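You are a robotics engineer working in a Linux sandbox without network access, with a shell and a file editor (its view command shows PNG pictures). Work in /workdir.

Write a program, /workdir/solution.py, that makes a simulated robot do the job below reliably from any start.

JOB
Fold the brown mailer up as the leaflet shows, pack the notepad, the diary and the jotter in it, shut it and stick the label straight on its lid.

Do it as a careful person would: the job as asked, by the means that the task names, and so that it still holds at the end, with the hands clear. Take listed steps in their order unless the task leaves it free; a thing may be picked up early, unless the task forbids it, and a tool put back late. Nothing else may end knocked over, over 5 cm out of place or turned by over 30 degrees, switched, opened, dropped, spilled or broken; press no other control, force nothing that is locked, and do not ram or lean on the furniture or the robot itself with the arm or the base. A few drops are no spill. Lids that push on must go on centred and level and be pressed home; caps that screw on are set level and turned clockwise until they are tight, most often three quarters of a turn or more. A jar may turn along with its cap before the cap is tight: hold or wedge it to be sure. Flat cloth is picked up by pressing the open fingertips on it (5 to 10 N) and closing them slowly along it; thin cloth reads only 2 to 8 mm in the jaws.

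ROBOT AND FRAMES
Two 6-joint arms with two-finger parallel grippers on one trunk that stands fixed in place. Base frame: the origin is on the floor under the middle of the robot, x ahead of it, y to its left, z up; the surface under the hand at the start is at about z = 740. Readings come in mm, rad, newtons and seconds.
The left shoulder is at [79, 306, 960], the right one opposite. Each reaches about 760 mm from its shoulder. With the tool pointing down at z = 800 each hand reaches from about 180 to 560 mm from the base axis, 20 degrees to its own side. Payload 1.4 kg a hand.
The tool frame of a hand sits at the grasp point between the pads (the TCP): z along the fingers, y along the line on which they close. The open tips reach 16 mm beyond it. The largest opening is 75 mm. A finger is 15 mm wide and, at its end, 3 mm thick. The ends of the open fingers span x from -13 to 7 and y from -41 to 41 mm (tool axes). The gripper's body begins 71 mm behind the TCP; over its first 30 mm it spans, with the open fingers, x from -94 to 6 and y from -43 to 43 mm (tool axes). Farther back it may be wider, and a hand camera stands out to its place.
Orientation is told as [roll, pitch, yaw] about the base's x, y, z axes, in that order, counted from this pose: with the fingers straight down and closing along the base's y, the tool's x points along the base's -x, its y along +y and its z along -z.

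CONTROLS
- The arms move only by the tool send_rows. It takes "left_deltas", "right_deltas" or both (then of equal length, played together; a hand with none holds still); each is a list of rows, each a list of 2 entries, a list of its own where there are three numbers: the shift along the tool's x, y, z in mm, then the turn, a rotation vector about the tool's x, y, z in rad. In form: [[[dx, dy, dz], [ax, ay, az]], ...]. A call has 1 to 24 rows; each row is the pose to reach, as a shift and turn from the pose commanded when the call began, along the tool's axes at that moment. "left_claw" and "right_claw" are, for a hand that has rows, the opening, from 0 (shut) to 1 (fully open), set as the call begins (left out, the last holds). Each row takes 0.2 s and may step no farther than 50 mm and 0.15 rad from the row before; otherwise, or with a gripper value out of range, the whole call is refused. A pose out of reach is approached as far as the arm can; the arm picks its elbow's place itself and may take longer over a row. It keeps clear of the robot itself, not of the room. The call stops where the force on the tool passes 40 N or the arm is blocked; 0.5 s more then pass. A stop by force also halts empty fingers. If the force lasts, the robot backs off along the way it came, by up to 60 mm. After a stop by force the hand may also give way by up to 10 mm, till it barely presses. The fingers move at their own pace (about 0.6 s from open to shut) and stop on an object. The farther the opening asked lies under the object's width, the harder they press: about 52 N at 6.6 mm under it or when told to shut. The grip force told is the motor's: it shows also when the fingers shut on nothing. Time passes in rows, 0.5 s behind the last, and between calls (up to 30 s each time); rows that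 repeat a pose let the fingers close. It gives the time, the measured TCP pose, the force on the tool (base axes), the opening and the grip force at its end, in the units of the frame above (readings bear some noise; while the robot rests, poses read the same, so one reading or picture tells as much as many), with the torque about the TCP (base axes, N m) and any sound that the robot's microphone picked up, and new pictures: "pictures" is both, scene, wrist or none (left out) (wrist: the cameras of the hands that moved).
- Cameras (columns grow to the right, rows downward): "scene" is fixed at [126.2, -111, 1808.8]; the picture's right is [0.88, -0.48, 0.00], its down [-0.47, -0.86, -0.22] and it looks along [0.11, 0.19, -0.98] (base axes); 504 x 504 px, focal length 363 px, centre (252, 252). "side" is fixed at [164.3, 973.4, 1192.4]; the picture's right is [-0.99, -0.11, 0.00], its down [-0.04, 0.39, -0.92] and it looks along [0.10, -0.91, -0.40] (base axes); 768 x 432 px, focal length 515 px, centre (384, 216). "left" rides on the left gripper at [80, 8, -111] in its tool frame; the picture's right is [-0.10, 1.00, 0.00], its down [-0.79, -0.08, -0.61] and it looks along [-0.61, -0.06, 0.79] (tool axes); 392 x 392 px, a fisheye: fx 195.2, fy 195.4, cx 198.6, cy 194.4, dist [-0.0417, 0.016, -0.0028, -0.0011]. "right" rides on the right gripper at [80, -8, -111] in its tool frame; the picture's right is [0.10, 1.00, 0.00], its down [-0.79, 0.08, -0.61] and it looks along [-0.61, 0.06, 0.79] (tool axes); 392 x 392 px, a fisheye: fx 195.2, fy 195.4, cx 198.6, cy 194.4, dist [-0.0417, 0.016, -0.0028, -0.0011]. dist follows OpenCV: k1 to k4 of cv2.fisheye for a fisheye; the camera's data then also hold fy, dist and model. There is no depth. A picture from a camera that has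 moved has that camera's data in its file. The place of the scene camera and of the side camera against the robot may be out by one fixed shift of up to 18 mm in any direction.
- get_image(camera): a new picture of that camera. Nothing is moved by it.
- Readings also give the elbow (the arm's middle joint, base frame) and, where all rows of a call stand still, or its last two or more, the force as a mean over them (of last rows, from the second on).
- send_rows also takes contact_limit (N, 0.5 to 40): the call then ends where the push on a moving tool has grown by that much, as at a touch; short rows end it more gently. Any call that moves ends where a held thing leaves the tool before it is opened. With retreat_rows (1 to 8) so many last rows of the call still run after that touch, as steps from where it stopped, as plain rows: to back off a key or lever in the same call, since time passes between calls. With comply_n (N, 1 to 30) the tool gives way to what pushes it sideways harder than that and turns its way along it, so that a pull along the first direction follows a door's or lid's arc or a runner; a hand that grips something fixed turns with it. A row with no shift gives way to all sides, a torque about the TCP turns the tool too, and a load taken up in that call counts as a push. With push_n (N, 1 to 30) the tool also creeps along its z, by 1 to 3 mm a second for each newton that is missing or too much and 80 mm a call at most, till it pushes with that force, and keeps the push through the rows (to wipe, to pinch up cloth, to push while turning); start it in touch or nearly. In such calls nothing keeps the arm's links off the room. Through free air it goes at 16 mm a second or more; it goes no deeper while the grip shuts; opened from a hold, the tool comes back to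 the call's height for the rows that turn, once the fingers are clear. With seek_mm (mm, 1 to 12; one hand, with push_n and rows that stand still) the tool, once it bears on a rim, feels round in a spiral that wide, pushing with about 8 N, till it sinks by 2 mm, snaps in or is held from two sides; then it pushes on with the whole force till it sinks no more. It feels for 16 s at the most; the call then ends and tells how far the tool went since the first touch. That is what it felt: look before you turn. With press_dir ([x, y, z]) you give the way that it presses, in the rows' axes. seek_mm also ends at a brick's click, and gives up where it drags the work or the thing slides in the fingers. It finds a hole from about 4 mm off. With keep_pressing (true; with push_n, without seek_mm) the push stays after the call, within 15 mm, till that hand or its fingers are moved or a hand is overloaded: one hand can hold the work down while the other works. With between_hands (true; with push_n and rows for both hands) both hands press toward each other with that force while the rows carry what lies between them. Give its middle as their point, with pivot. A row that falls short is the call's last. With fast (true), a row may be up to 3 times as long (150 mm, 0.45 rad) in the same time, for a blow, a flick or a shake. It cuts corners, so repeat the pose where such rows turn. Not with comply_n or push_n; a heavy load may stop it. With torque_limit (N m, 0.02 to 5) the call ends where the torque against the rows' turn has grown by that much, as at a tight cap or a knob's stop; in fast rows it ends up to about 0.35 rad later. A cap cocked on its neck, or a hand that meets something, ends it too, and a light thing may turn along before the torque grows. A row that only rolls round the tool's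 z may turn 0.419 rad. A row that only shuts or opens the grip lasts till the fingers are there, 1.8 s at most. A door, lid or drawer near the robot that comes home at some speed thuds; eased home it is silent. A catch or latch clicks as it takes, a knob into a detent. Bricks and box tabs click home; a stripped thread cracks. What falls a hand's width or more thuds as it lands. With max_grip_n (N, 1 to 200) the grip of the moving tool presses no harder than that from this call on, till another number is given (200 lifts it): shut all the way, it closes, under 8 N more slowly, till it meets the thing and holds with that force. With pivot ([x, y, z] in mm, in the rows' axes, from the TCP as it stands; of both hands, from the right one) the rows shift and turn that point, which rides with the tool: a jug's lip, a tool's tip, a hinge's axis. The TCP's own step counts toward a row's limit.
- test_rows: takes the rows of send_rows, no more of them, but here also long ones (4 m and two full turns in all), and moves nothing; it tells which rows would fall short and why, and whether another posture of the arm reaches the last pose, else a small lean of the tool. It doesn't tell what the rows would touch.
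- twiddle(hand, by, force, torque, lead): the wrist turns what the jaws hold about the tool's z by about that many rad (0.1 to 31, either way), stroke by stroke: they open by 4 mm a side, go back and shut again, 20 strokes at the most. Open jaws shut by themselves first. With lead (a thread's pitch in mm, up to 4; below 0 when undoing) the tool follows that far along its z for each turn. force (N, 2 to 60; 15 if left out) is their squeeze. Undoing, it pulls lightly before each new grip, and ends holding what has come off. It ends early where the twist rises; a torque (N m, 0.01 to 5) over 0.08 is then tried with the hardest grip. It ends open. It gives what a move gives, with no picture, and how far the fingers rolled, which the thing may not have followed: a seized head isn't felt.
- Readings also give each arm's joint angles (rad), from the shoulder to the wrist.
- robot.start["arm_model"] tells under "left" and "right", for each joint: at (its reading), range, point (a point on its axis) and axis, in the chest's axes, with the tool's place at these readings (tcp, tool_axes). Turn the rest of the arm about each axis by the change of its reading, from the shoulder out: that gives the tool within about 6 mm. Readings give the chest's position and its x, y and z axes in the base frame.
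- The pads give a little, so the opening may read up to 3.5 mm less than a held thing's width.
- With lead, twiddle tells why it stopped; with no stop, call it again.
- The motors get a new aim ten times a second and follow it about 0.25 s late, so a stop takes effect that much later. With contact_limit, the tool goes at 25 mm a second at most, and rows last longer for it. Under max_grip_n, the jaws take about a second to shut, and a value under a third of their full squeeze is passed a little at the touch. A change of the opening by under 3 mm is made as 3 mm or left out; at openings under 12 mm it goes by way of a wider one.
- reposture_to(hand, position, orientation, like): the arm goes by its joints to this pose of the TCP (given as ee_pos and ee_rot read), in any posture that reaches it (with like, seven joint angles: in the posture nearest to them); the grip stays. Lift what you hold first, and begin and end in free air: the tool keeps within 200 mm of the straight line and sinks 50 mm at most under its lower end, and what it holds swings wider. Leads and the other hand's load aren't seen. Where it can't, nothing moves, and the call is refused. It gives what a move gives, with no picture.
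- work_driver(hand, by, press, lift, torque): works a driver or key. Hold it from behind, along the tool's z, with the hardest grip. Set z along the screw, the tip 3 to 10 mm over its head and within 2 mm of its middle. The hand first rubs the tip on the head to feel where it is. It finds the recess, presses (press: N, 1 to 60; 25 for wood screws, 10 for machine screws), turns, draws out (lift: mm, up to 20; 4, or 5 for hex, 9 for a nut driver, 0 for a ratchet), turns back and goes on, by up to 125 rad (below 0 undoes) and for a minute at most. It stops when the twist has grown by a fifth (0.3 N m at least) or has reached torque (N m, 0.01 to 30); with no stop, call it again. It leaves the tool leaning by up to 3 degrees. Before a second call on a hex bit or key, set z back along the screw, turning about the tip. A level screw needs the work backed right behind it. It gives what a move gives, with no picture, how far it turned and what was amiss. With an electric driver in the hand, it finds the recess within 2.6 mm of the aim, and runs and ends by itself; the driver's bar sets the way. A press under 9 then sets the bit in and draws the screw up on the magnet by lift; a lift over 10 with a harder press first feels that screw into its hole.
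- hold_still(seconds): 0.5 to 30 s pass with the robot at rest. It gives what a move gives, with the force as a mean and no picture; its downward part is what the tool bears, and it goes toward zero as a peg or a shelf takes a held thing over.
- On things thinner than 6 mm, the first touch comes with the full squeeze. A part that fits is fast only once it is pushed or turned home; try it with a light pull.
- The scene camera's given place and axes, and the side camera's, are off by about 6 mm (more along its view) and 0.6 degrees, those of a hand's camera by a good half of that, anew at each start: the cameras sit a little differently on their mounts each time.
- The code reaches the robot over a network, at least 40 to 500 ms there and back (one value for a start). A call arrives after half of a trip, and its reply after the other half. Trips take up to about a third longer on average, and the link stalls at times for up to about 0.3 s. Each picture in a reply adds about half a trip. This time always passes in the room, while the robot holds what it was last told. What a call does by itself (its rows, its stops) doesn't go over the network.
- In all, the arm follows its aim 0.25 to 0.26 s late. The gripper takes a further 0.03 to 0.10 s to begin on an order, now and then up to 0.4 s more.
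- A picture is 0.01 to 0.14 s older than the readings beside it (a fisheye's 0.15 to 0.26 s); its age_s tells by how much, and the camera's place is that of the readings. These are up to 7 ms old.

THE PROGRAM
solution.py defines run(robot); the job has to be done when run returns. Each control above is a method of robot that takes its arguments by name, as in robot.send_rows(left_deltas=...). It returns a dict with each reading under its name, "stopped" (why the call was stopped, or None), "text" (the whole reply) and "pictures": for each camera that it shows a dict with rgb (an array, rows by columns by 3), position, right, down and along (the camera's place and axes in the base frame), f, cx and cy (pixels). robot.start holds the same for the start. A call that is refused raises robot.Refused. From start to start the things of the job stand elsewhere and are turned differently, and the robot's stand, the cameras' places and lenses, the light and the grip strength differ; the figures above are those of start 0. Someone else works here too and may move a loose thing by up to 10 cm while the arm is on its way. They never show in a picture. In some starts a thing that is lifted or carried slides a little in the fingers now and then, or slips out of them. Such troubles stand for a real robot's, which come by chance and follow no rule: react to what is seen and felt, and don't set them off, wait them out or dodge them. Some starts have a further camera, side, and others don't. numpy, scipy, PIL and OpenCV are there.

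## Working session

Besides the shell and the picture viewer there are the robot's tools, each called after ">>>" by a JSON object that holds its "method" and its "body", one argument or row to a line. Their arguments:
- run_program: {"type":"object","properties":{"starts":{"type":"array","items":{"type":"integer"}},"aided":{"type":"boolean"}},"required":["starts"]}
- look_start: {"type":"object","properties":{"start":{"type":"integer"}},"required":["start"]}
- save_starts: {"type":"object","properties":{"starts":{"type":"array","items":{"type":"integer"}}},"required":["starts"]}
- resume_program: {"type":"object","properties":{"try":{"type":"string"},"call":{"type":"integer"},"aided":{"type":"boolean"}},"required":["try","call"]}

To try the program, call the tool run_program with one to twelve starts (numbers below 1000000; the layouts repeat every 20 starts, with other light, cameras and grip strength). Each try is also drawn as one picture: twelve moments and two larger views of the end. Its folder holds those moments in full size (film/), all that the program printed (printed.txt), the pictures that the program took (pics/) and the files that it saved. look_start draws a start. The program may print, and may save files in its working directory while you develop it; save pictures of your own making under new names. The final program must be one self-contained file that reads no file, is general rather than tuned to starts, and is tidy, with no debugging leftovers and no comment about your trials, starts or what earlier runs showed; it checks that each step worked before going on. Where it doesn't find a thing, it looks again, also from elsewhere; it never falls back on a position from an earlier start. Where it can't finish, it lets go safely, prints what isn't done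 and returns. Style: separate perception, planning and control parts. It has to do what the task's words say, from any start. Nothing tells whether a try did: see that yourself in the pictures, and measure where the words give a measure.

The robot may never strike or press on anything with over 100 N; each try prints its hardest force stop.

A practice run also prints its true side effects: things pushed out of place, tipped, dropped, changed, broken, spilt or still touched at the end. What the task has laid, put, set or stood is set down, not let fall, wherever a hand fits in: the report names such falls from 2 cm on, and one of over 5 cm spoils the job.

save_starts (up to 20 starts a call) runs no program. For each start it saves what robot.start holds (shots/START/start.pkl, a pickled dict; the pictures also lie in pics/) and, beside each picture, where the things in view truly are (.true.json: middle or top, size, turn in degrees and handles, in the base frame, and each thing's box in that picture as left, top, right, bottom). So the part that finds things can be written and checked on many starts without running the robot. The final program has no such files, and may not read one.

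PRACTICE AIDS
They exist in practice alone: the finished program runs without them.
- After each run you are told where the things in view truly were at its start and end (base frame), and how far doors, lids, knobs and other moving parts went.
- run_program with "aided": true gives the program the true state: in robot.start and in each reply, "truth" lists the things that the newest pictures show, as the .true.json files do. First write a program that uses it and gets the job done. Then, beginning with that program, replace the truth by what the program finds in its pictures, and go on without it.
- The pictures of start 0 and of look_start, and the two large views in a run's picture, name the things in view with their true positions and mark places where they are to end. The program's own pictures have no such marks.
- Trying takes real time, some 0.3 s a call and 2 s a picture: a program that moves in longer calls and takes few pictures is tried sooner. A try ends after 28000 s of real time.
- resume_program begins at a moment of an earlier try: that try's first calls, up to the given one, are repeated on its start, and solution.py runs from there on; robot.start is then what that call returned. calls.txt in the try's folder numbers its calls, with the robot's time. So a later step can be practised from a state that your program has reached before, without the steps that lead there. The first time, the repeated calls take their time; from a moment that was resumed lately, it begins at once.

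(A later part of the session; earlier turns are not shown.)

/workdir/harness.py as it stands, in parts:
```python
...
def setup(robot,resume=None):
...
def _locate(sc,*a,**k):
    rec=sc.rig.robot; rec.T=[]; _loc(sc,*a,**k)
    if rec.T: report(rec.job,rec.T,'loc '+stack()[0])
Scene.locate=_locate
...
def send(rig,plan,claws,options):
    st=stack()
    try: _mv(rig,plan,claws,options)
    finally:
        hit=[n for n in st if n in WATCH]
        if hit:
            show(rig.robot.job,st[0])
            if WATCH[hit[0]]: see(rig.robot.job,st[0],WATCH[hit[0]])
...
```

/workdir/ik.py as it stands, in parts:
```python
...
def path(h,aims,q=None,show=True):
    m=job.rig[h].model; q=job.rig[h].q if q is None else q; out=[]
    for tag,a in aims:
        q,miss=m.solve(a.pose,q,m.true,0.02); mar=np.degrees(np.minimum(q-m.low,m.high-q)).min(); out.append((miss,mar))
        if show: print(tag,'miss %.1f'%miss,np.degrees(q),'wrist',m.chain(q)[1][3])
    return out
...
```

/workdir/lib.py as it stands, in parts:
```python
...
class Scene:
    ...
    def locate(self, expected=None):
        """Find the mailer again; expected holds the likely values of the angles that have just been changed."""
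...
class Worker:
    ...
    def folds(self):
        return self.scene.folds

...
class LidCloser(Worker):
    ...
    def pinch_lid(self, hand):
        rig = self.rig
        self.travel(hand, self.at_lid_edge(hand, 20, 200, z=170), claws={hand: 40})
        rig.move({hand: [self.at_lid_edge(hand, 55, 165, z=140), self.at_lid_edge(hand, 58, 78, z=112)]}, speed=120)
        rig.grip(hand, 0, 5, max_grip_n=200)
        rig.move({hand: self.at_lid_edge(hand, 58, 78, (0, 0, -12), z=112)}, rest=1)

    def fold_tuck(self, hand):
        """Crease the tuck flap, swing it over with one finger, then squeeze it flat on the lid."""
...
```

```bash
cd /workdir && cat src/d_scene.py src/e_planning.py
```

```text
def table_grid(step, x_range=(100, 860), y_range=(-660, 700), z=TABLE_Z):
    xs, ys = np.arange(*x_range, step), np.arange(*y_range, step)
    X, Y = np.meshgrid(xs, ys, indexing="ij")
    return np.stack([X, Y, np.full(X.shape, z)], -1).astype(float)


def find_blank(pictures):
    """The flat blank's rough pose: where its outline best covers card and is ringed by table."""
    step, half = 4.0, 80
    grid = table_grid(step, (-150, 900), (-700, 700))
    evidence = sum(p.at(p.card.astype(np.float32) - p.table, grid) for p in pictures).astype(np.float32)
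    best = (-np.inf, None)
    for yaw in np.arange(-60, 60.1, 2.0):
        stencil = np.zeros((2 * half + 1,) * 2, np.uint8)
        for _, _, _, outline in PANELS.values():
            cells = np.array(outline) @ rz(yaw)[:2, :2].T / step + half
            cv2.fillPoly(stencil, [np.round(cells[:, ::-1] * 8).astype(np.int32)], 1, shift=3)
        ringed = 2.0 * stencil - cv2.dilate(stencil, np.ones((13, 13), np.uint8))
        score = cv2.matchTemplate(evidence, ringed.astype(np.float32), cv2.TM_CCORR) / stencil.sum()
        i, j = np.unravel_index(score.argmax(), score.shape)
        if score[i, j] > best[0]:
            best = (score[i, j], on_table(*grid[i + half, j + half, :2], yaw))
    return best[1] if best[0] > 0.4 else None


def locate_camera(picture, camera, mailer):
    """A camera's pose in the flat blank's frame, with its covariance; None if too little is seen."""
    def state(x):
        return [Pose(camera.p + x[:3], rot(np.radians(x[3:])) @ camera.R)], mailer, {}

    x, covariance, matched, drawn = fit_edges([picture], state, [15] * 3 + [4] * 3, [24, 16, 10, 6, 3, 2, 2])
    if matched < max(90, 0.4 * drawn):
        return None
    return mailer.inv() @ state(x)[0][0], covariance + np.diag([0.15] * 3 + [0.004] * 3)


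class Calibration:
    """Finds the arms' errors, the fixed cameras' poses and the blank's pose from views of the flat blank."""

    FIXED_SIGMA = vec(11, 11, 12, 0.6, 0.6, 0.6)

    def __init__(self, models, mailer):
        self.models, self.mailer = models, mailer
        self.views, self.fixed = [], {}

    def joints(self, picture):
        """The joint readings at which a hand camera's picture was taken."""
        model = self.models[picture.name]
        return model.solve(picture.given @ model.mount.inv(), model.at)

    def camera(self, picture):
        if picture.name in self.models:
            return self.models[picture.name].camera(self.joints(picture))
        return self.fixed.get(picture.name, picture.given)

    def add(self, pictures):
        for picture in pictures:
            found = locate_camera(picture, self.camera(picture), self.mailer)
            if found:
                q = self.joints(picture) if picture.name in self.models else None
                torque = None if q is None else self.models[picture.name].gravity_torque(q)
                self.views.append((picture.name, picture.given, q, torque, found[0], np.linalg.cholesky(found[1])))
        if self.views:
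            self._solve()

    def _solve(self):
        count = len(ArmModel.ERROR_MEAN)

        def errors(x, hand):
            first = 3 + count * HANDS.index(hand)
            return ArmModel.ERROR_MEAN + ArmModel.ERROR_SIGMA * x[first:first + count]

        def residuals(x):
            mailer, out = on_table(*x[:3]), [x[3:]]
            for name, given, q, torque, local, root in self.views:
                seen = mailer @ local
                expected = given if q is None else self.models[name].camera(q, errors(x, name), torque)
                miss = np.r_[expected.p - seen.p, np.degrees(rotvec(expected.R @ seen.R.T))]
                miss = miss / self.FIXED_SIGMA if q is None else np.linalg.solve(root, miss)
                out.append(miss / (1 + miss @ miss / 25) ** 0.25)
            return np.concatenate(out)

        x = np.r_[self.mailer.p[:2], self.mailer.yaw, np.concatenate(
            [(self.models[h].errors - ArmModel.ERROR_MEAN) / ArmModel.ERROR_SIGMA for h in HANDS])]
        x = least_squares(residuals, x, method="lm", xtol=1e-4, ftol=1e-4).x
        self.mailer = on_table(*x[:3])
        for hand in HANDS:
            self.models[hand].errors = errors(x, hand)
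        self.fixed = {name: self.mailer @ local for name, _, q, _, local, _ in self.views if q is None}


ANGLE_RANGES = {"tilt": (0, 70), "front": (0, 125), "back": (0, 105), "ear": (-64, 115), "outer": (0, 97), "top": (0, 100),
                "inner": (0, 110), "lid": (-8, 100), "wing": (-24, 125), "tuck": (0, 125)}


def track(pictures, play, box, angles, changed, travel):
    """The mailer's pose and angles (its creases and its "tilt"), starting from what they are thought to be.

    play: how far each camera may be from its pose (mm); changed: the angles that may be far from what is
    thought; travel: how far the mailer may have slid (mm).  Also gives the share of the outline in view
    that was matched.
    """
    def overlap(place, values):
        return SHAPE.overlap(pictures, tipped(place, values["tilt"]), values)

    def best(options, costs):
        return options[int(np.argmax([overlap(*option) - cost for option, cost in zip(options, costs)]))]

    expected = dict(angles)
    for step in (8.0, 4.0):
        for name in changed:
            coarse = np.arange(*ANGLE_RANGES[name.split()[-1]], step)
            values = np.r_[angles[name], coarse if step > 4 else angles[name] + vec(-8, -4, 4, 8)]
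            box, angles = best([(box, {**angles, name: v}) for v in values], np.abs(values - expected[name]))
        for axis in np.diag([1, 1, 0.3]):
            shifts = np.linspace(-1, 1, 9) * travel * step / 8
            box, angles = best([(box @ Pose(d * axis * (1, 1, 0), rz(d * axis[2])), angles) for d in shifts],
                               4 * np.abs(shifts))

    names = [name for name, angle in angles.items() if angle or name in changed]
    sigmas = np.r_[6, 6, 2, [6 if name in changed else 3 for name in names], np.outer(play, [1] * 3 + [0.2] * 3).ravel()]

    def fitted(x):
        return box @ Pose((x[0], x[1], 0), rz(x[2])), {**angles, **{n: angles[n] + a for n, a in zip(names, x[3:])}}

    def state(x):
        place, values = fitted(x)
        moved = [p.pose @ nudge(d) for p, d in zip(pictures, x[3 + len(names):].reshape(-1, 6))]
        return moved, tipped(place, values["tilt"]), values

    x, _, matched, drawn = fit_edges(pictures, state, sigmas, [8, 5, 3, 2])
    return *fitted(x), matched / max(drawn, 1)


# ---- Books, label and free table ---------------------------------------------

BOOKS = ("notepad", "diary", "jotter")
BOOK = vec(90, 56, 16)
LABEL = vec(90, 62)
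FEEDER = vec(118, 120, 75)
FEEDER_OFFSET = 39.0                # from the label's middle to the feeder's, along the label


def cover(picture, book):
    """Where a picture has the colour of this book's cover."""
    warm, yellow = picture.warm, picture.yellow
    return (picture.light > 20) & {"notepad": (warm < -0.25) & (yellow < -0.22) & (warm + 2 * yellow < -1.0),
                                   "diary": (warm > 0.1) & (yellow < -0.25),
                                   "jotter": (warm < -0.15) & (yellow > 0.16)}[book]


def find_book(pictures, book, under=0.0):
    """The pose of the top face of a book lying this high over the table, x along it; None unless all of it is seen."""
    step = 2.0
    grid = table_grid(step, (120, 780), (-250, 720), TABLE_Z + under + BOOK[2])
    votes = sum(p.at(np.where(cover(p, book), 1.0, -1.0 * (p.table | p.card)), grid) * steepness(p, grid) ** 6
                for p in pictures)
    usual = cv2.blur(votes.clip(0), (21, 21)).max()
    mask = cv2.morphologyEx((votes > max(0.3 * usual, 1e-3)).astype(np.uint8), cv2.MORPH_CLOSE, np.ones((7, 7), np.uint8))
    mask = cv2.morphologyEx(mask, cv2.MORPH_OPEN, np.ones((3, 3), np.uint8))
    contours = cv2.findContours(mask, cv2.RETR_EXTERNAL, cv2.CHAIN_APPROX_NONE)[0]
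    if not contours:
        return None
    (j, i), sides, angle = cv2.minAreaRect(max(contours, key=cv2.contourArea))
    if np.abs(np.sort(sides)[::-1] * step + step - BOOK[:2]).max() > 16:
        return None
    return Pose(grid[0, 0] + (i * step, j * step, 0), rz(90 * (sides[0] > sides[1]) - angle))


def steepness(picture, grid):
    """1 where a camera looks straight down on a point, 0 where it sees it from the side."""
    ray = picture.pose.p - grid
    return ray[..., 2].clip(0) / np.linalg.norm(ray, axis=-1)


def paleness(picture):
    """From -1 for black to 1 for white paper, and 0 for coloured things."""
    usual = np.median(picture.light[picture.table]) if picture.table.any() else 100.0
    grey = np.hypot(picture.warm, picture.yellow) < np.where(picture.light > usual, 0.17, 0.45)
    return np.clip((picture.light / usual - 1.1) * 2.2, -1, 1) * (grey & ~picture.table)


def find_label(pictures):
    """The label's pose on its black feeder, x pointing away from the overhanging end; None if not seen."""
    step, half = 3.0, 40
    grid = table_grid(step, (60, 820), (-720, 20), TABLE_Z + FEEDER[2])
    weights = [steepness(p, grid) ** 4 * p.inside(p.project(grid)) for p in pictures]
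    evidence = sum(w * p.at(paleness(p), grid) for p, w in zip(pictures, weights)) / (sum(weights) + 0.02)
    cells = np.stack(np.meshgrid(*[np.arange(-half, half + 1) * step] * 2, indexing="ij"), -1)
    best = (0.0, None)
    for yaw in np.arange(-60, 60.1, 3.0):
        local = cells @ rz(yaw)[:2, :2]
        paper = (np.abs(local) < LABEL / 2).all(-1)
        black = (np.abs(local - (FEEDER_OFFSET, 0)) < FEEDER[:2] / 2).all(-1) & ~paper
        light, dark = (cv2.matchTemplate(evidence.astype(np.float32), (m / m.sum()).astype(np.float32), cv2.TM_CCORR)
                       for m in (paper, black))
        score = np.sqrt(light.clip(0) * (-dark).clip(0))
        i, j = np.unravel_index(score.argmax(), score.shape)
        if score[i, j] > best[0]:
            best = (score[i, j], Pose(grid[i + half, j + half], rz(yaw)))
    return best[1] if best[0] > 0.2 else None


def fit_rectangle(pictures, layers, pose, size):
    """Move a rectangle in its plane until the layers drop most sharply at its rim; also gives that drop."""
    points, normals = outline_samples(rectangle(size), 2.0)

    def placed(x):
        return pose @ Pose((x[0], x[1], 0), rz(x[2]))

    def drop(x, band):
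        rings = laid(placed(x), points + band * vec(-1, -0.5, 0.5, 1)[:, None, None] * normals)
        return np.mean([vec(0.5, 0.5, -0.5, -0.5) @ p.at(layer, rings).mean(1) for p, layer in zip(pictures, layers)])

    x = np.zeros(3)
    for band in (8.0, 4.0, 2.0):
        simplex = x + np.vstack([np.zeros(3), np.eye(3) * band / 2])
        x = minimize(lambda y: -drop(y, band), x, method="Nelder-Mead",
                     options={"initial_simplex": simplex, "xatol": 0.05, "fatol": 1e-4}).x
    return placed(x), drop(x, 4.0)


class FreeTable:
    """How far each place is from the table's edge and from anything but the blank and the books."""

    STEP = 4.0

    def __init__(self, pictures, outlines):
        grid = table_grid(self.STEP)
        self.origin = grid[0, 0, :2]
        free = (sum(p.at(p.table, grid) * (steepness(p, grid) > 0.3) for p in pictures) > 0.9).astype(np.uint8)
        for outline in outlines:
            cv2.fillPoly(free, [self._cells(outline)[:, ::-1].astype(np.int32)], 1)
        free = cv2.morphologyEx(np.pad(free, 4), cv2.MORPH_CLOSE, np.ones((7, 7), np.uint8))
        self.distance = self.STEP * (ndimage.distance_transform_edt(free) - ndimage.distance_transform_edt(1 - free))[4:-4, 4:-4]

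    def _cells(self, points):
        return np.round((points[..., :2] - self.origin) / self.STEP).astype(int)

    def room(self, points):
        cells = np.clip(self._cells(points), 0, np.array(self.distance.shape) - 1)
        return self.distance[cells[..., 0], cells[..., 1]]


class Scene:
    """What is known of the things on the table, kept up to date from the cameras."""

    def __init__(self, rig):
        self.rig = rig
        self.calibration = self.box = self.label = self.table = None
        self.folds = dict.fromkeys([*CREASES, "tilt"], 0.0)
        self.books = {}

    @property
    def feeder(self):
        """The pose of the feeder's middle."""
        return self.label @ Pose((FEEDER_OFFSET, 0, -FEEDER[2] / 2))

    def look(self, *cameras):
        pictures = [self.rig.picture(camera) for camera in cameras]
        if self.calibration:
            for picture in pictures:
                picture.pose = self.calibration.camera(picture)
        return pictures

    def locate(self, expected=None):
        """Find the mailer again; expected holds the likely values of the angles that have just been changed."""
        expected = expected or {}
        pictures = self.look("scene", *HANDS)
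        play = [0.5] + [1.5 + 0.1 * np.linalg.norm(self.rig[hand].aim.force) for hand in HANDS]
        folds = {**self.folds, **expected}
        found = track(pictures, play, self.box, folds, expected, 24)
        if found[2] < 0.3:
            far = track(pictures, play, self.box, folds, (), 110)[0]
            found = max(found, track(pictures, play, far, folds, expected, 24), key=lambda fit: fit[2])
        self.box, self.folds, self.match = found
        if self.folds["tilt"] < 4:
            self.folds["tilt"] = 0.0


# =============================================================================
# Planning
# =============================================================================

class Block:
    """A box-shaped part of space, by the pose of its middle and its size."""

    def __init__(self, pose, size):
        self.inverse, self.half = pose.inv(), np.asarray(size) / 2

    def distance(self, points):
        """How far each point is outside it; negative inside."""
        beyond = np.abs(self.inverse(points)) - self.half
        return np.linalg.norm(beyond.clip(0), axis=-1) + beyond.max(-1).clip(max=0)


def patch(near, far, right, left):
    """A rectangle of table in the mailer's frame, with all that is above it."""
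    return Block(Pose(((near + far) / 2, (right + left) / 2, 0)), (far - near, left - right, 2000))


ROBOT_PLATE = Block(Pose((0, 0, 830)), (330, 900, 60))
BLANK_PATCHES = [patch(-117, 117, -160, 160), patch(-59, 59, -231, 231), patch(117, 231, -146, 146),
                 patch(231, 284, -92, 92)]
# Where the left hand comes lower than a book's top, and where the right hand comes lower than the feeder's.
SPATULA_PATCHES = [patch(60, 240, 0, 215)]
FOLDING_PATCHES = [patch(-120, 0, -160, 0), patch(-85, 0, -200, 0), patch(-55, 25, -283, 0), patch(0, 195, -252, 0)]
BOX_PATCHES = [patch(-70, 120, -160, 0)]


def footprint(pose, size):
    return laid(pose, outline_samples(rectangle(size), 12.0)[0])


def clearance(patches, poses, points):
    """How far a set of points (or each of many sets) stays from patches that ride through these poses."""
    return np.min([p.distance(pose.inv()(points)).min(-1) for pose in poses for p in patches], axis=0)


def sweep(*poses):
    return [a.toward(b, share) for a, b in zip(poses, poses[1:]) for share in np.linspace(0, 1, 6)]


def hand_points(opening):
    """Points on the gripper and its camera, in the tool's frame."""
    finger = ((5, 16, 3), (-9, 16, 3), (5, 0, 8), (-20, 0, 8), (-40, -20, 13), (-65, -40, 19), (-94, -55, 23), (5, -55, 23))
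    points = [(x, side * (opening / 2 + y), z) for x, z, thick in finger for y in (0, thick) for side in (1, -1)]
    points += [(x, y, z) for x in (-94, -44, 6) for y in (-43, 43) for z in (-71, -88)]
    points += [(x, y, z) for x in (-75, -17) for y in (-25, 25) for z in (-140, -190)]
    points += [(x, y, z) for x in (68, 103) for y in (-26, 26) for z in (-100, -136)]
    return np.array(points, float)


def feasible(model, aims, opening, obstacles=(), margin=4.0):
    """Whether the arm can take all these aims, its hand clear of the robot and of the obstacles."""
    points = np.vstack([aim.pose(hand_points(opening)) for aim in aims])
    return (min(block.distance(points).min() for block in (ROBOT_PLATE, *obstacles)) > margin
            and all(model.reach(aim) is not None for aim in aims))


class Stations:
    """Where the mailer stands for each stage: in easy reach of both hands and clear of the feeder and the leaflet."""

    def __init__(self, scene):
        self.feeder, self.table = footprint(scene.feeder, FEEDER), scene.table
        self.folding = self._beside_feeder(390, 5, FOLDING_PATCHES, 150)
        self.rolling = self._beside_feeder(400, -3, BOX_PATCHES, 80)
        self.packing = self._beside_feeder(360, 0, BOX_PATCHES, 80)
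        for x in range(335, 304, -5):
            self.raising = self._beside_feeder(x, 5, BLANK_PATCHES, 130, self.folding)
            if self._far_room([self.raising]) > 12:
                break

    def _beside_feeder(self, x, yaw, patches, limit, then=None):
        for y in range(0, limit + 1, 5):
            pose = on_table(x, y, yaw)
            if clearance(patches, sweep(pose, then or pose), self.feeder) > 12:
                break
        return pose

    def _far_room(self, poses):
        edge = np.linspace((284, -92), (284, 92), 9)
        return min(self.table.room(laid(pose, edge)).min() for pose in poses)

    def route(self, blank):
        """The poses through which the flat blank is slid to where its walls are raised."""
        def cost(via):
            poses = sweep(blank, via, self.raising)
            tight = max(14 - clearance(BLANK_PATCHES, poses[1:], self.feeder), 0) + max(8 - self._far_room(poses[1:]), 0)
            return 10 * tight + np.linalg.norm(via.p - middle.p) + 2 * abs(via.yaw - middle.yaw)

        middle = blank.toward(self.raising, 0.5)
        return [min((on_table(*middle.p[:2] + (dx, dy), yaw) for dx in (0, -25) for dy in (0, 25, 50)
                     for yaw in (middle.yaw, blank.yaw, self.raising.yaw)), key=cost), self.raising]

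    def room_for_books(self, blank, points):
        """How far sets of points are from all that the mailer and the hands will pass over."""
        poses = sweep(blank, *self.route(blank), self.folding, self.rolling)
        return np.minimum(clearance(BLANK_PATCHES, poses, points),
                          clearance(SPATULA_PATCHES, [self.raising, self.folding], points))


# ---- Books -------------------------------------------------------------------

BOOK_GRIP = TIP - (5, 0, 0)


def book_block(pose):
    return Block(pose @ Pose((0, 0, -BOOK[2] / 2)), BOOK)


def book_aim(book, lean, height, force=NO_FORCE):
    """The hand astride a book's middle, its fingertips this high over the book's underside."""
    return Aim(book((0, 0, height - BOOK[2])), book.R @ hand_axes(0, lean, 0), force, BOOK_GRIP)


def plan_grasp(model, book, others):
    """The book's pose, turned the way the hand takes it, and the hand's lean; None if it cannot be taken there."""
    turns = sorted((book @ Pose(R=rz(turn)) for turn in (0, 180)), key=lambda pose: abs(wrap(pose.yaw + 45)))
    for lean in (10, 0, 20):
        for pose in turns:
            aims = [book_aim(pose, lean, height) for height in (4, 50, 110)]
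            if feasible(model, aims, FULL_OPENING, map(book_block, others)):
                return pose, lean
    return None


def plan_slide(model, book, others, table, room):
    """Where to slide a book so that it is out of the way and easy to take, and how to turn the hand for it.

    room(points) tells how far sets of points are from what must stay free, at the goal and on the way.
    """
    goals = table_grid(15, (270, 530), (120, 620), book.p[2]).reshape(-1, 3)
    outline = footprint(book, BOOK) - book.p
    at_goal = goals[:, None] + outline
    on_way = np.concatenate([book.p + share * (goals[:, None] - book.p) + outline for share in (0.2, 0.4, 0.6, 0.8)], 1)
    lacking = (24 - room(at_goal, True)).clip(0) + (8 - room(on_way, False)).clip(0) + (25 - table.room(at_goal).min(1)).clip(0)
    for block in map(book_block, others):
        lacking += (36 - block.distance(at_goal - (0, 0, 8)).min(1)).clip(0) / 2
        lacking += (8 - block.distance(on_way - (0, 0, 8)).min(1)).clip(0)
    order = np.argsort(20 * lacking + np.linalg.norm(goals - book.p, axis=1))
    for i in order[:40]:
        if not plan_grasp(model, Pose(goals[i], book.R), others):
            continue
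        for turn in ((-20, 15, 0), (0, 30, 0), (0, 45, 0), (-80, 0, 0), (-80, -15, 0)):
            R = hand_axes(*turn)
            if feasible(model, [Aim(p + (0, 0, z), R) for p in (book.p, goals[i]) for z in (0, 50)], 0):
                return goals[i], R, lacking[i]
    return None


# ---- Label -------------------------------------------------------------------

LABEL_PLACE = Pose((0, -20, 60))        # the label's middle on the shut lid, as the leaflet shows it


class LabelHold:
    """A way for the right hand to hold the label's near end between its pads."""

    TILT = 50

    def __init__(self, flip, swing):
        self.flip, self.swing = flip, swing

    def aim(self, label, along, up, opening=0.0):
        """The lower fingertip at this place on the middle line of a label that lies at this pose."""
        R = label.R @ ry(-self.TILT) @ rx(self.swing) @ hand_axes(90 * self.flip, 0, 0)
        return Aim(label((along, 0, up)), R, point=fingertip(self.flip * opening))


def plan_label(model, scene):
    """A hold in which the label can be both taken and laid, and where the mailer has to stand for it."""
    feeder, box = Block(scene.feeder, FEEDER), scene.box
    holds = [LabelHold(flip, swing) for swing in (0, 15, -15, 30, -30, 45, -45) for flip in (1, -1)]
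    holds = [hold for hold in holds if feasible(
        model, [hold.aim(scene.label, *place, 40) for place in ((-60, 40), (-52, -16), (-31, -16), (-40, 70))], 40)
        and feeder.distance(hold.aim(scene.label, -31, -16, 40).pose(hand_points(40))[2:]).min() > -3]
    moves = [on_table(x, box.p[1] + dy, yaw) for x in (360, 400, 440) for dy in (0, 50, 100) for yaw in (0, 20, 40, 60, -20)]
    moves.sort(key=lambda pose: np.dot(box.gap(pose), (1, 150)))
    for pose in (box, *moves):
        if clearance([patch(-62, 62, -110, 110)], sweep(box, pose), footprint(scene.feeder, FEEDER)) < 12:
            continue
        for hold in holds:
            aims = [hold.aim(pose @ LABEL_PLACE, *place, 14) for place in ((-9, 70), (-30, 7), (-70, 10))]
            if feasible(model, aims, 14, [feeder]):
                return hold, pose
    return None
```

```bash
cd /workdir && cat lg && cat > solution.py <<'E'
import sys; sys.path.insert(0,'/workdir'); from harness import *
@guard
def run(robot):
    job=setup(robot,('105_start4','9')); WATCH['fold_tuck']=('side',); WATCH['pinch_lid']=('side',)
    w=job(LidCloser); w.scene.locate({"lid": w.folds["lid"]}); w.pinch_lid(L); w.scene.locate(); w.fold_tuck(R); w.scene.locate({'tuck':88})
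E
cat src/c_vision.py
```

```text
#!/bin/bash
# lg RUN [tail lines]
for d in /workdir/runs/$1*/; do echo "#### $(basename $d)"; tail -n ${2:-500} $d/log.txt | sed -E 's/ +$//; s/  +/ /g'; done


# =============================================================================
# Perception
# =============================================================================

TABLE_TINT = vec(-0.41, 0.04)       # log(red / green) and log(green / blue) of the teal table top


def tints(rgb):
    red, green, blue = np.moveaxis(rgb, -1, 0)
    return np.log(red / green), np.log(green / blue)


def white_balance(rgb):
    """The gains that take a camera's colour cast out, found from the table top."""
    warm, yellow = tints(np.asarray(rgb, np.float32)[::2, ::2] + 2.0)
    table = (np.abs(warm - TABLE_TINT[0]) < 0.2) & (np.abs(yellow - TABLE_TINT[1]) < 0.15)
    if table.sum() < 500:
        return np.ones(3, np.float32)
    return np.exp(vec(TABLE_TINT[0] - np.median(warm[table]), 0, np.median(yellow[table]) - TABLE_TINT[1]), dtype=np.float32)


class Picture:
    """A camera's picture with its lens, its pose (as given, and as calibrated) and its colour classes."""

    def __init__(self, name, data, gains):
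        self.name = name
        self.rgb = np.asarray(data["rgb"])
        axes = np.column_stack([data["right"], data["down"], data["along"]])
        self.given = self.pose = Pose(data["position"], Rotation.from_matrix(axes).as_matrix())
        self.focal = vec(data["f"], data.get("fy", data["f"]))
        self.centre = vec(data["cx"], data["cy"]) - 0.5
        self.dist = np.array(data["dist"], float) if data.get("model") == "fisheye" else None
        self.smooth = (cv2.GaussianBlur(self.rgb.astype(np.float32), (0, 0), 0.6) + 2.0) * gains
        self.light = self.smooth.mean(2)
        self.warm, self.yellow = warm, yellow = tints(self.smooth)
        teal = warm < np.interp(self.light, (50, 100), (-0.17, -0.07))
        self.table = teal & (warm > -0.8) & (yellow > -0.2) & (yellow < 0.2) & (self.light > 22)
        self.card = (warm > 0.11) & (warm + yellow > 0.33) & (yellow > 0.15) & (self.light > 25)
        self.evidence = cv2.resize(self.card.astype(np.float32) - self.table, None, fx=0.5, fy=0.5,
                                   interpolation=cv2.INTER_AREA)

    def project(self, points, pose=None):
        """The pixels of base-frame points."""
        pose = pose or self.pose
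        local = (np.asarray(points, float) - pose.p) @ pose.R
        if self.dist is None:
            return self.centre + self.focal * local[..., :2] / np.maximum(local[..., 2:], 1.0)
        radius = np.hypot(local[..., 0], local[..., 1]) + 1e-9
        angle = np.arctan2(radius, local[..., 2])
        return self.centre + self.focal * local[..., :2] * (self._bent(np.minimum(angle, 1.7)) / radius)[..., None]

    def _bent(self, angle):
        k, t = self.dist, angle * angle
        return angle * (1 + t * (k[0] + t * (k[1] + t * (k[2] + t * k[3]))))

    def inside(self, pixels):
        height, width = self.light.shape
        ok = ((pixels >= 2) & (pixels <= (width - 3, height - 3))).all(-1)
        if self.dist is not None:
            ok &= np.linalg.norm(pixels - self.centre, axis=-1) < 192
        return ok

    @staticmethod
    def sample(layer, pixels):
        """A layer's values at a two-dimensional array of pixels."""
        return cv2.remap(layer.astype(np.float32, copy=False), np.asarray(pixels, np.float32), None, cv2.INTER_LINEAR)

    def at(self, layer, points):
        """A layer's values at a two-dimensional array of base-frame points; zero outside the picture."""
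        pixels = self.project(points)
        return self.sample(layer, pixels) * self.inside(pixels)


class Shape:
    """The mailer's panels and edge samples, placed by a pose and crease angles."""

    def __init__(self, spacing=5.0):
        self.samples = {name: outline_samples(panel[3], spacing) for name, panel in PANELS.items()}
        self.rims = {}
        for name, panel in PANELS.items():
            corners = np.array(panel[3], float)
            sides = zip(corners, np.roll(corners, -1, 0))
            self.rims[name] = np.vstack([np.linspace(a, b, 1 + int(np.linalg.norm(b - a) / 20), endpoint=False)
                                         for a, b in sides])
        self.cuts = np.cumsum([len(rim) for rim in self.rims.values()])[:-1]

    def edges(self, pose, folds):
        """Edge points on both faces, and the edge's direction there."""
        faces, along = [], []
        for name, place in panel_poses(folds, pose).items():
            points, normals = self.samples[name]
            under = points @ place.R[:, :2].T + place.p
            faces.append(np.stack([under, under + CARD * place.R[:, 2]], 1))
            along.append(normals[:, ::-1] * (-1, 1) @ place.R[:, :2].T)
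        return np.concatenate(faces), np.concatenate(along)

    def outlines(self, pose, folds, depth=CARD / 2):
        return np.vstack([self.rims[name] @ place.R[:, :2].T + place((0, 0, depth))
                          for name, place in panel_poses(folds, pose).items()])

    def mask(self, picture, camera, outlines, scale):
        """The silhouette of outlines, drawn `scale` times finer than the picture."""
        mask = np.zeros((np.array(picture.light.shape) * scale).astype(int), np.uint8)
        for outline in outlines:
            pixels = np.clip((picture.project(outline, camera) + 0.5) * scale - 0.5, -4000, 4000)
            for rim in np.split(np.round(pixels * 8).astype(np.int32), self.cuts):
                cv2.fillPoly(mask, [rim], 1, shift=3)
        return mask

    def overlap(self, pictures, pose, folds):
        """How many more card pixels than table pixels the mailer would cover."""
        outlines = [self.outlines(pose, folds)]
        return 4 * sum(p.evidence[self.mask(p, p.pose, outlines, 0.5) > 0].sum() for p in pictures)


SHAPE = Shape()


def silhouette(picture, camera, pose, folds):
    """Edge samples on the mailer's outline: (index, face), pixel, outward normal in the picture."""
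    faces, along = SHAPE.edges(pose, folds)
    pixels = picture.project(faces, camera)
    tangent = picture.project(faces[:, 0] + along, camera) - pixels[:, 0]
    tangent /= np.linalg.norm(tangent, axis=1, keepdims=True) + 1e-9
    normal = tangent[:, ::-1] * (1, -1)
    mask = SHAPE.mask(picture, camera, [SHAPE.outlines(pose, folds, z) for z in (0, CARD / 2, CARD)], 2)
    found = []
    for sign in (1, -1):
        face = (sign * np.einsum("nfk,nk->nf", pixels, normal)).argmax(1)
        pixel = pixels[np.arange(len(face)), face]
        ok = picture.inside(pixel)
        for reach in (1.5, 3.0):
            probe = np.round((pixel + sign * reach * normal + 0.5) * 2 - 0.5).astype(int)
            probe = np.clip(probe, 0, np.array(mask.shape[::-1]) - 1)
            ok &= mask[probe[:, 1], probe[:, 0]] == 0
        found.append((np.flatnonzero(ok), face[ok], pixel[ok], sign * normal[ok]))
    return [np.concatenate(part) for part in zip(*found)]


def card_edges(picture, pixels, normals, reach):
    """How far along each normal the nearest step from card to table lies (nan: none)."""
    steps = np.arange(-reach - 3, reach + 3.01, 0.5)
    line = pixels[:, None] + steps[:, None] * normals[:, None]
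    seen = picture.inside(line)
    card = (picture.sample(picture.card, line) > 0.5) & seen
    table = (picture.sample(picture.table, line) > 0.5) & seen
    colour = picture.sample(picture.smooth, line)
    level = colour[..., 0] - colour[..., 1] - 0.04 * colour[..., 1]
    k = np.arange(6, len(steps) - 6)
    middle = (level[:, k - 4] + level[:, k + 5]) / 2
    crossing = (level[:, k] >= middle) & (level[:, k + 1] < middle) & card[:, k - 5] & table[:, k + 6]
    offset = steps[k] + 0.5 * (level[:, k] - middle) / np.maximum(level[:, k] - level[:, k + 1], 1e-6)
    offset = np.where(crossing, offset, np.inf)
    best = offset[np.arange(len(offset)), np.abs(offset).argmin(1)]
    return np.where(np.isfinite(best), best, np.nan)


def fit_edges(pictures, state, sigmas, reaches, start=None):
    """Fit parameters so that the mailer's drawn outline lies on its edges in the pictures.

    state(x) gives (camera poses, the mailer's pose, crease angles); the prior on x is zero
    with these sigmas.  Returns x, its covariance and the share of the outline that was matched.
    """
    sigmas = np.asarray(sigmas, float)
    x = np.zeros(len(sigmas)) if start is None else np.array(start, float)
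    for reach in reaches:
        cameras, pose, folds = state(x)
        matches, drawn = [], 0
        for picture, camera in zip(pictures, cameras):
            index, face, pixel, normal = silhouette(picture, camera, pose, folds)
            offset = card_edges(picture, pixel, normal, reach) if len(index) else np.zeros(0)
            ok = np.isfinite(offset)
            matches.append((index[ok], face[ok], pixel[ok] + offset[ok, None] * normal[ok], normal[ok]))
            drawn += len(index)

        def residuals(y):
            cams, place, angles = state(y)
            faces = SHAPE.edges(place, angles)[0]
            return np.concatenate([np.einsum("nk,nk->n", p.project(faces[i, f], c) - target, n)
                                   for p, c, (i, f, target, n) in zip(pictures, cams, matches)])

        r = residuals(x)
        nudges = np.diag(sigmas * 1e-3)
        J = np.column_stack([(residuals(x + d) - r) * 1e3 for d in nudges])
        step, scale = np.zeros(len(x)), max(0.6, reach / 4)
        for _ in range(8):
            weight = 0.5 / scale ** 2 / (1 + ((r + J @ step) / scale) ** 2) ** 2
            H = J.T @ (J * weight[:, None]) + np.eye(len(x))
            step = -np.linalg.solve(H, J.T @ (weight * r) + x / sigmas)
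        x = x + step * sigmas
    matched = np.sum(np.abs(r + J @ step) < 1.2)
    return x, np.linalg.inv(H) * np.outer(sigmas, sigmas), matched, drawn
```

>>> {"method": "resume_program", "body": {
  "try": "runs/105_start4",
  "call": 333,
  "aided": true
}}

```text
start 4: the program ran to its end; ended at 496 s after 7 calls; force stops 0; side effects: none; picture: runs/106_start4/film.png
truly, at the start (base frame, mm): brown mailer middle [401.0, 107.0, 741.0], turned -95.0 degrees; notepad middle [380.0, 444.0, 748.0], turned 79.0 degrees; brown mailer inside top [405.0, 107.0, 743.0], turned -95.0 degrees; diary middle [557.0, 352.0, 748.0], turned 38.0 degrees; jotter middle [635.0, 451.0, 748.0], turned 5.0 degrees; label middle [559.0, -234.0, 815.0], turned -109.0 degrees; brown mailer right front ear middle [304.0, -16.0, 741.0], turned to -0.0 degrees (shut 90.0, open 0.0); brown mailer front wall middle [314.0, 115.0, 741.0], turned to 0.0 degrees (shut 90.0, open 0.0); brown mailer right outer wall middle [390.0, -30.0, 741.0], turned to 0.0 degrees (shut 90.0, open 0.0); brown mailer right wall top middle [387.0, -62.0, 741.0], turned to 0.0 degrees (shut 90.0, open 0.0); brown mailer right inner wall middle [384.0, -94.0, 741.0], turned to 0.0 degrees (shut 90.0, open 0.0); brown mailer right back ear middle [477.0, -31.0, 741.0], turned to 0.0 degrees (shut 90.0, open 0.0); brown mailer back wall middle [489.0, 100.0, 741.0], turned to -0.0 degrees (shut 90.0, open 0.0); brown mailer left front ear middle [326.0, 245.0, 741.0], turned to -0.0 degrees (shut 90.0, open 0.0); brown mailer left outer wall middle [413.0, 244.0, 741.0], turned to 0.0 degrees (shut 90.0, open 0.0); brown mailer right lid wing middle [566.0, -26.0, 741.0], turned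 to 0.0 degrees (shut 90.0, open 0.0)
truly, at the end (base frame, mm): brown mailer middle [366.0, 0.0, 741.0], turned -90.0 degrees; notepad middle [366.0, 1.0, 751.0], turned -91.0 degrees; brown mailer inside top [370.0, 0.0, 743.0], turned -90.0 degrees; diary middle [361.0, -1.0, 767.0], turned -89.0 degrees; jotter middle [363.0, -3.0, 783.0], turned -90.0 degrees; label middle [559.0, -234.0, 815.0], turned -109.0 degrees; brown mailer left lid wing middle [425.0, 118.0, 858.0], turned to 7.2 degrees (shut 90.0, open 0.0); brown mailer left wall top middle [367.0, 105.0, 800.0], turned to 81.0 degrees (shut 90.0, open 0.0); brown mailer left outer wall middle [367.0, 108.0, 771.0], turned to 89.6 degrees (shut 90.0, open 0.0); brown mailer left front ear middle [334.0, 105.0, 770.0], turned to 89.5 degrees (shut 90.0, open 0.0); brown mailer left inner wall middle [367.0, 101.0, 772.0], turned to 98.2 degrees (shut 90.0, open 0.0); brown mailer left back ear middle [400.0, 105.0, 769.0], turned to 89.5 degrees (shut 90.0, open 0.0); brown mailer lid middle [427.0, 0.0, 857.0], turned to -0.7 degrees (shut 90.0, open 0.0); brown mailer tuck flap middle [429.0, 0.0, 940.0], turned to 0.0 degrees (shut 90.0, open 0.0); brown mailer front wall middle [307.0, 0.0, 770.0], turned to 89.3 degrees (shut 90.0, open 0.0); brown mailer right lid wing middle [426.0, -119.0, 858.0], turned to 0.2 degrees (shut 90.0, open 0.0)
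truly, parts that move: brown mailer right front ear turns from 90 (shut) to 0 (open) degrees: -0 at the start, -78.8 to 169 on the way, 89.5 at the end; brown mailer front wall turns from 90 (shut) to 0 (open) degrees: 0 at the start, 0 to 161.9 on the way, 89.3 at the end; brown mailer right outer wall turns from 90 (shut) to 0 (open) degrees: 0 at the start, 0 to 90.4 on the way, 89.6 at the end; brown mailer right wall top turns from 90 (shut) to 0 (open) degrees: 0 at the start, 0 to 98.1 on the way, 80 at the end; brown mailer right inner wall turns from 90 (shut) to 0 (open) degrees: 0 at the start, 0 to 111.3 on the way, 99.2 at the end; brown mailer right back ear turns from 90 (shut) to 0 (open) degrees: 0 at the start, 0 to 172 on the way, 89.5 at the end; brown mailer back wall turns from 90 (shut) to 0 (open) degrees: -0 at the start, -0 to 92.2 on the way, 89.4 at the end; brown mailer left front ear turns from 90 (shut) to 0 (open) degrees: -0 at the start, -78.8 to 171.9 on the way, 89.5 at the end
```

```bash
cd /workdir && ./lg 106
```

```text
#### 106_start4
resumed at 333 off 0.3
EXC IndexError list index out of range []
 [336] at exc l [-24 214 131] e[1 -0 1] F[3 -3 -0] w63 | r [-40 -328 201] e[0 -1 1] F[-1 1 -1] w30
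 [340] exc (364,-4,-1)
END
```

```bash
cd /workdir && sed -i "s/report(rec.job,rec.T,'loc '+stack()\[0\])/report(rec.job,rec.T,'loc '+(stack()+[''])[0])/; s/show(rig.robot.job,st\[0\])/show(rig.robot.job,st[0])/" harness.py && grep -n "loc " harness.py
```

```text
104:    if rec.T: report(rec.job,rec.T,'loc '+(stack()+[''])[0])
```

>>> {"method": "resume_program", "body": {
  "try": "runs/105_start4",
  "call": 333,
  "aided": true
}}

```text
start 4: the program ran to its end; ended at 535 s after 39 calls; force stops 0; side effects: order box lid is still touched; order box left dust is still touched; picture: runs/107_start4/film.png
truly, at the start (base frame, mm): brown mailer middle [401.0, 107.0, 741.0], turned -95.0 degrees; notepad middle [380.0, 444.0, 748.0], turned 79.0 degrees; brown mailer inside top [405.0, 107.0, 743.0], turned -95.0 degrees; diary middle [557.0, 352.0, 748.0], turned 38.0 degrees; jotter middle [635.0, 451.0, 748.0], turned 5.0 degrees; label middle [559.0, -234.0, 815.0], turned -109.0 degrees; brown mailer right front ear middle [304.0, -16.0, 741.0], turned to -0.0 degrees (shut 90.0, open 0.0); brown mailer front wall middle [314.0, 115.0, 741.0], turned to 0.0 degrees (shut 90.0, open 0.0); brown mailer right outer wall middle [390.0, -30.0, 741.0], turned to 0.0 degrees (shut 90.0, open 0.0); brown mailer right wall top middle [387.0, -62.0, 741.0], turned to 0.0 degrees (shut 90.0, open 0.0); brown mailer right inner wall middle [384.0, -94.0, 741.0], turned to 0.0 degrees (shut 90.0, open 0.0); brown mailer right back ear middle [477.0, -31.0, 741.0], turned to 0.0 degrees (shut 90.0, open 0.0); brown mailer back wall middle [489.0, 100.0, 741.0], turned to -0.0 degrees (shut 90.0, open 0.0); brown mailer left front ear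 middle [326.0, 245.0, 741.0], turned to -0.0 degrees (shut 90.0, open 0.0); brown mailer left outer wall middle [413.0, 244.0, 741.0], turned to 0.0 degrees (shut 90.0, open 0.0); brown mailer right lid wing middle [566.0, -26.0, 741.0], turned to 0.0 degrees (shut 90.0, open 0.0)
truly, at the end (base frame, mm): brown mailer middle [392.0, -4.0, 741.0], turned -91.0 degrees; notepad middle [392.0, -3.0, 751.0], turned -92.0 degrees; brown mailer inside top [396.0, -4.0, 743.0], turned -91.0 degrees; diary middle [387.0, -5.0, 767.0], turned -89.0 degrees; jotter middle [389.0, -6.0, 783.0], turned -90.0 degrees; label middle [559.0, -234.0, 815.0], turned -109.0 degrees; brown mailer left lid wing middle [443.0, 114.0, 858.0], turned to 4.0 degrees (shut 90.0, open 0.0); brown mailer tuck flap middle [434.0, -4.0, 939.0], turned to 2.5 degrees (shut 90.0, open 0.0); brown mailer left wall top middle [393.0, 101.0, 800.0], turned to 81.0 degrees (shut 90.0, open 0.0); brown mailer lid middle [443.0, -5.0, 857.0], turned to 4.6 degrees (shut 90.0, open 0.0); brown mailer left inner wall middle [393.0, 97.0, 772.0], turned to 98.2 degrees (shut 90.0, open 0.0); brown mailer left outer wall middle [393.0, 105.0, 771.0], turned to 89.6 degrees (shut 90.0, open 0.0); brown mailer left front ear middle [360.0, 102.0, 769.0], turned to 89.5 degrees (shut 90.0, open 0.0); brown mailer back wall middle [450.0, -5.0, 771.0], turned to 91.3 degrees (shut 90.0, open 0.0); brown mailer right lid wing middle [442.0, -123.0, 858.0], turned to 0.2 degrees (shut 90.0, open 0.0); brown mailer front wall middle [332.0, -3.0, 770.0], turned to 89.4 degrees (shut 90.0, open 0.0)
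truly, parts that move: brown mailer right front ear turns from 90 (shut) to 0 (open) degrees: -0 at the start, -0 to -0 on the way, -0 at the end; brown mailer front wall turns from 90 (shut) to 0 (open) degrees: 0 at the start, 0 to 89.4 on the way, 89.4 at the end; brown mailer right outer wall turns from 90 (shut) to 0 (open) degrees: 0 at the start, 0 to 0 on the way, 0 at the end; brown mailer right wall top turns from 90 (shut) to 0 (open) degrees: 0 at the start, 0 to 80 on the way, 80 at the end; brown mailer right inner wall turns from 90 (shut) to 0 (open) degrees: 0 at the start, 0 to 0 on the way, 0 at the end; brown mailer right back ear turns from 90 (shut) to 0 (open) degrees: 0 at the start, 0 to 0 on the way, 0 at the end; brown mailer back wall turns from 90 (shut) to 0 (open) degrees: -0 at the start, -0 to 91.3 on the way, 91.3 at the end; brown mailer left front ear turns from 90 (shut) to 0 (open) degrees: -0 at the start, -0 to 89.5 on the way, 89.5 at the end
```

```bash
cd /workdir && ./lg 107
```

```text
#### 107_start4
resumed at 333 off 0.3
 [336] loc (364,-4,-1) THINKS Lt=71
 [337] travel l [20 201 168] e[0 1 -2] F[-0 -2 2] w40 | r [-40 -329 201] e[0 -1 1] F[-1 -0 0] w30
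 [338] travel (364,-4,-1)
 [339] pinch_lid l [58 79 110] e[0 1 -2] F[5 1 1] w40 | r [-40 -329 201] e[0 -1 1] F[-1 1 1] w30
 [340] pinch_lid (364,-4,-1)
 [341] pinch_lid l [57 80 108] e[-1 2 -4] F[-0 1 2] w2 | r [-40 -329 201] e[0 -1 1] F[-1 -0 0] w30
 [342] pinch_lid (363,-4,-0) Lw=4
 [343] pinch_lid l [57 81 105] e[-1 3 -7] F[0 1 13] w2 | r [-40 -329 201] e[0 -1 1] F[-1 1 -1] w30
 [344] pinch_lid (363,-4,-0)
 [347] loc (363,-4,-0) THINKS Lt=67
 [348] travel l [58 81 105] e[-1 3 -7] F[-1 1 13] w2 | r [20 -150 229] e[-0 -0 -1] F[-0 0 2] w44
 [349] travel (362,-4,-1)
 [350] fold_tuck l [58 81 105] e[-1 3 -7] F[-0 -0 12] w2 | r [49 -40 244] e[-1 0 -1] F[-6 -2 -3] w44
 [351] fold_tuck (362,-4,-1)
 [352] fold_tuck l [58 81 105] e[-1 3 -7] F[0 0 12] w2 | r [58 4 193] e[-1 -1 -0] F[-6 -4 -3] w44
 [353] fold_tuck (362,-4,-1)
 [354] fold_tuck l [58 81 105] e[-1 3 -7] F[-1 1 12] w2 | r [60 5 193] e[1 -0 -0] F[-5 -3 0] w2
 [355] fold_tuck (362,-4,-1)
 [356] fold_tuck l [88 74 103] e[28 -5 -9] F[-4 5 3] w9 | r [48 -3 199] e[9 -8 22] F[2 -3 14] w26
 [357] fold_tuck (385,-4,-11) Lw=7 lid=12 tuck=24 ERR(-23,-3,10)
 [358] fold_tuck l [84 76 103] e[25 -2 -9] F[-2 0 7] w3 | r [53 -3 200] e[8 -8 12] F[2 -2 3] w10
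 [359] fold_tuck (389,-6,-8) tuck=11 ERR(-27,-1,8)
 [360] fold_tuck l [83 78 103] e[23 -1 -9] F[1 0 8] w2 | r [53 0 202] e[8 -5 14] F[1 -3 1] w30
 [361] fold_tuck (392,-8,-4) Lw=5 tuck=5 ERR(-31,3,4)
 [362] fold_tuck l [82 78 103] e[23 -0 -9] F[3 -2 8] w2 | r [52 -5 240] e[-0 -0 -0] F[-9 -3 -3] w64
 [363] fold_tuck (393,-9,-3) ERR(-31,4,2)
 [364] fold_tuck l [79 79 103] e[19 0 -9] F[9 -3 9] w2 | r [48 -2 164] e[14 -7 6] F[-4 -1 12] w64
 [365] fold_tuck (393,-9,0) lid=4 tuck=-5 ERR(-32,6,-1)
 [366] fold_tuck l [79 80 103] e[20 1 -9] F[3 -1 9] w2 | r [74 3 169] e[18 -2 26] F[4 -3 12] w2
 [367] fold_tuck (392,-8,-0) tuck=1 ERR(-30,5,-1)
 [368] fold_tuck l [78 79 103] e[18 1 -9] F[3 -1 9] w2 | r [41 3 214] e[3 -2 -1] F[0 0 -1] w64
 [369] fold_tuck (389,-8,-1) ERR(-28,4,0)
 [372] loc (389,-8,-1) THINKS Lt=63
END
```

```bash
cd /workdir && cat mont.py; ls runs/107_start4/pics | grep side | head -30; python3 mont.py 107 3 300 'p35[357]*_side' 'p36[57]*_side' 
```

```text
import sys,cv2,glob,os,numpy as np
# mont.py run cols height item[:x0,y0,x1,y1] ...   item = glob in runs/<run>*/pics (or a path); writes v/a.png
run,cols,H=sys.argv[1],int(sys.argv[2]),int(sys.argv[3]); ims=[]
if os.path.exists('/workdir/v/a.png'): os.remove('/workdir/v/a.png')
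for a in sys.argv[4:]:
    f,*c=a.split(':')
    for f in sorted(glob.glob(f) if '/' in f else glob.glob(f'/workdir/runs/{run}*/pics/{f}.png')):
        im=cv2.imread(f)
        if c: x0,y0,x1,y1=map(int,c[0].split(',')); im=im[y0:y1,x0:x1]
        im=(255*(im/255.)**.8).astype(np.uint8)
        im=cv2.resize(im,(int(im.shape[1]*H/im.shape[0]),H),interpolation=cv2.INTER_CUBIC if H>im.shape[0] else cv2.INTER_AREA)
        cv2.putText(im,f.split('/')[-1][:-4],(3,14),0,.5,(0,255,255),1); ims.append(im)
rows=[np.hstack(ims[i:i+cols]) for i in range(0,len(ims),cols)]; W=max(r.shape[1] for r in rows)
cv2.imwrite('/workdir/v/a.png',np.vstack([np.pad(r,((0,0),(0,W-r.shape[1]),(0,0))) for r in rows]))
381_side.json
381_side.png
383_side.json
383_side.png
385_side.json
385_side.png
387_side.json
387_side.png
392_side.json
392_side.png
394_side.json
394_side.png
396_side.json
396_side.png
398_side.json
398_side.png
400_side.json
400_side.png
402_side.json
402_side.png
404_side.json
404_side.png
406_side.json
406_side.png
408_side.json
408_side.png
410_side.json
410_side.png
413_side.json
413_side.png
```

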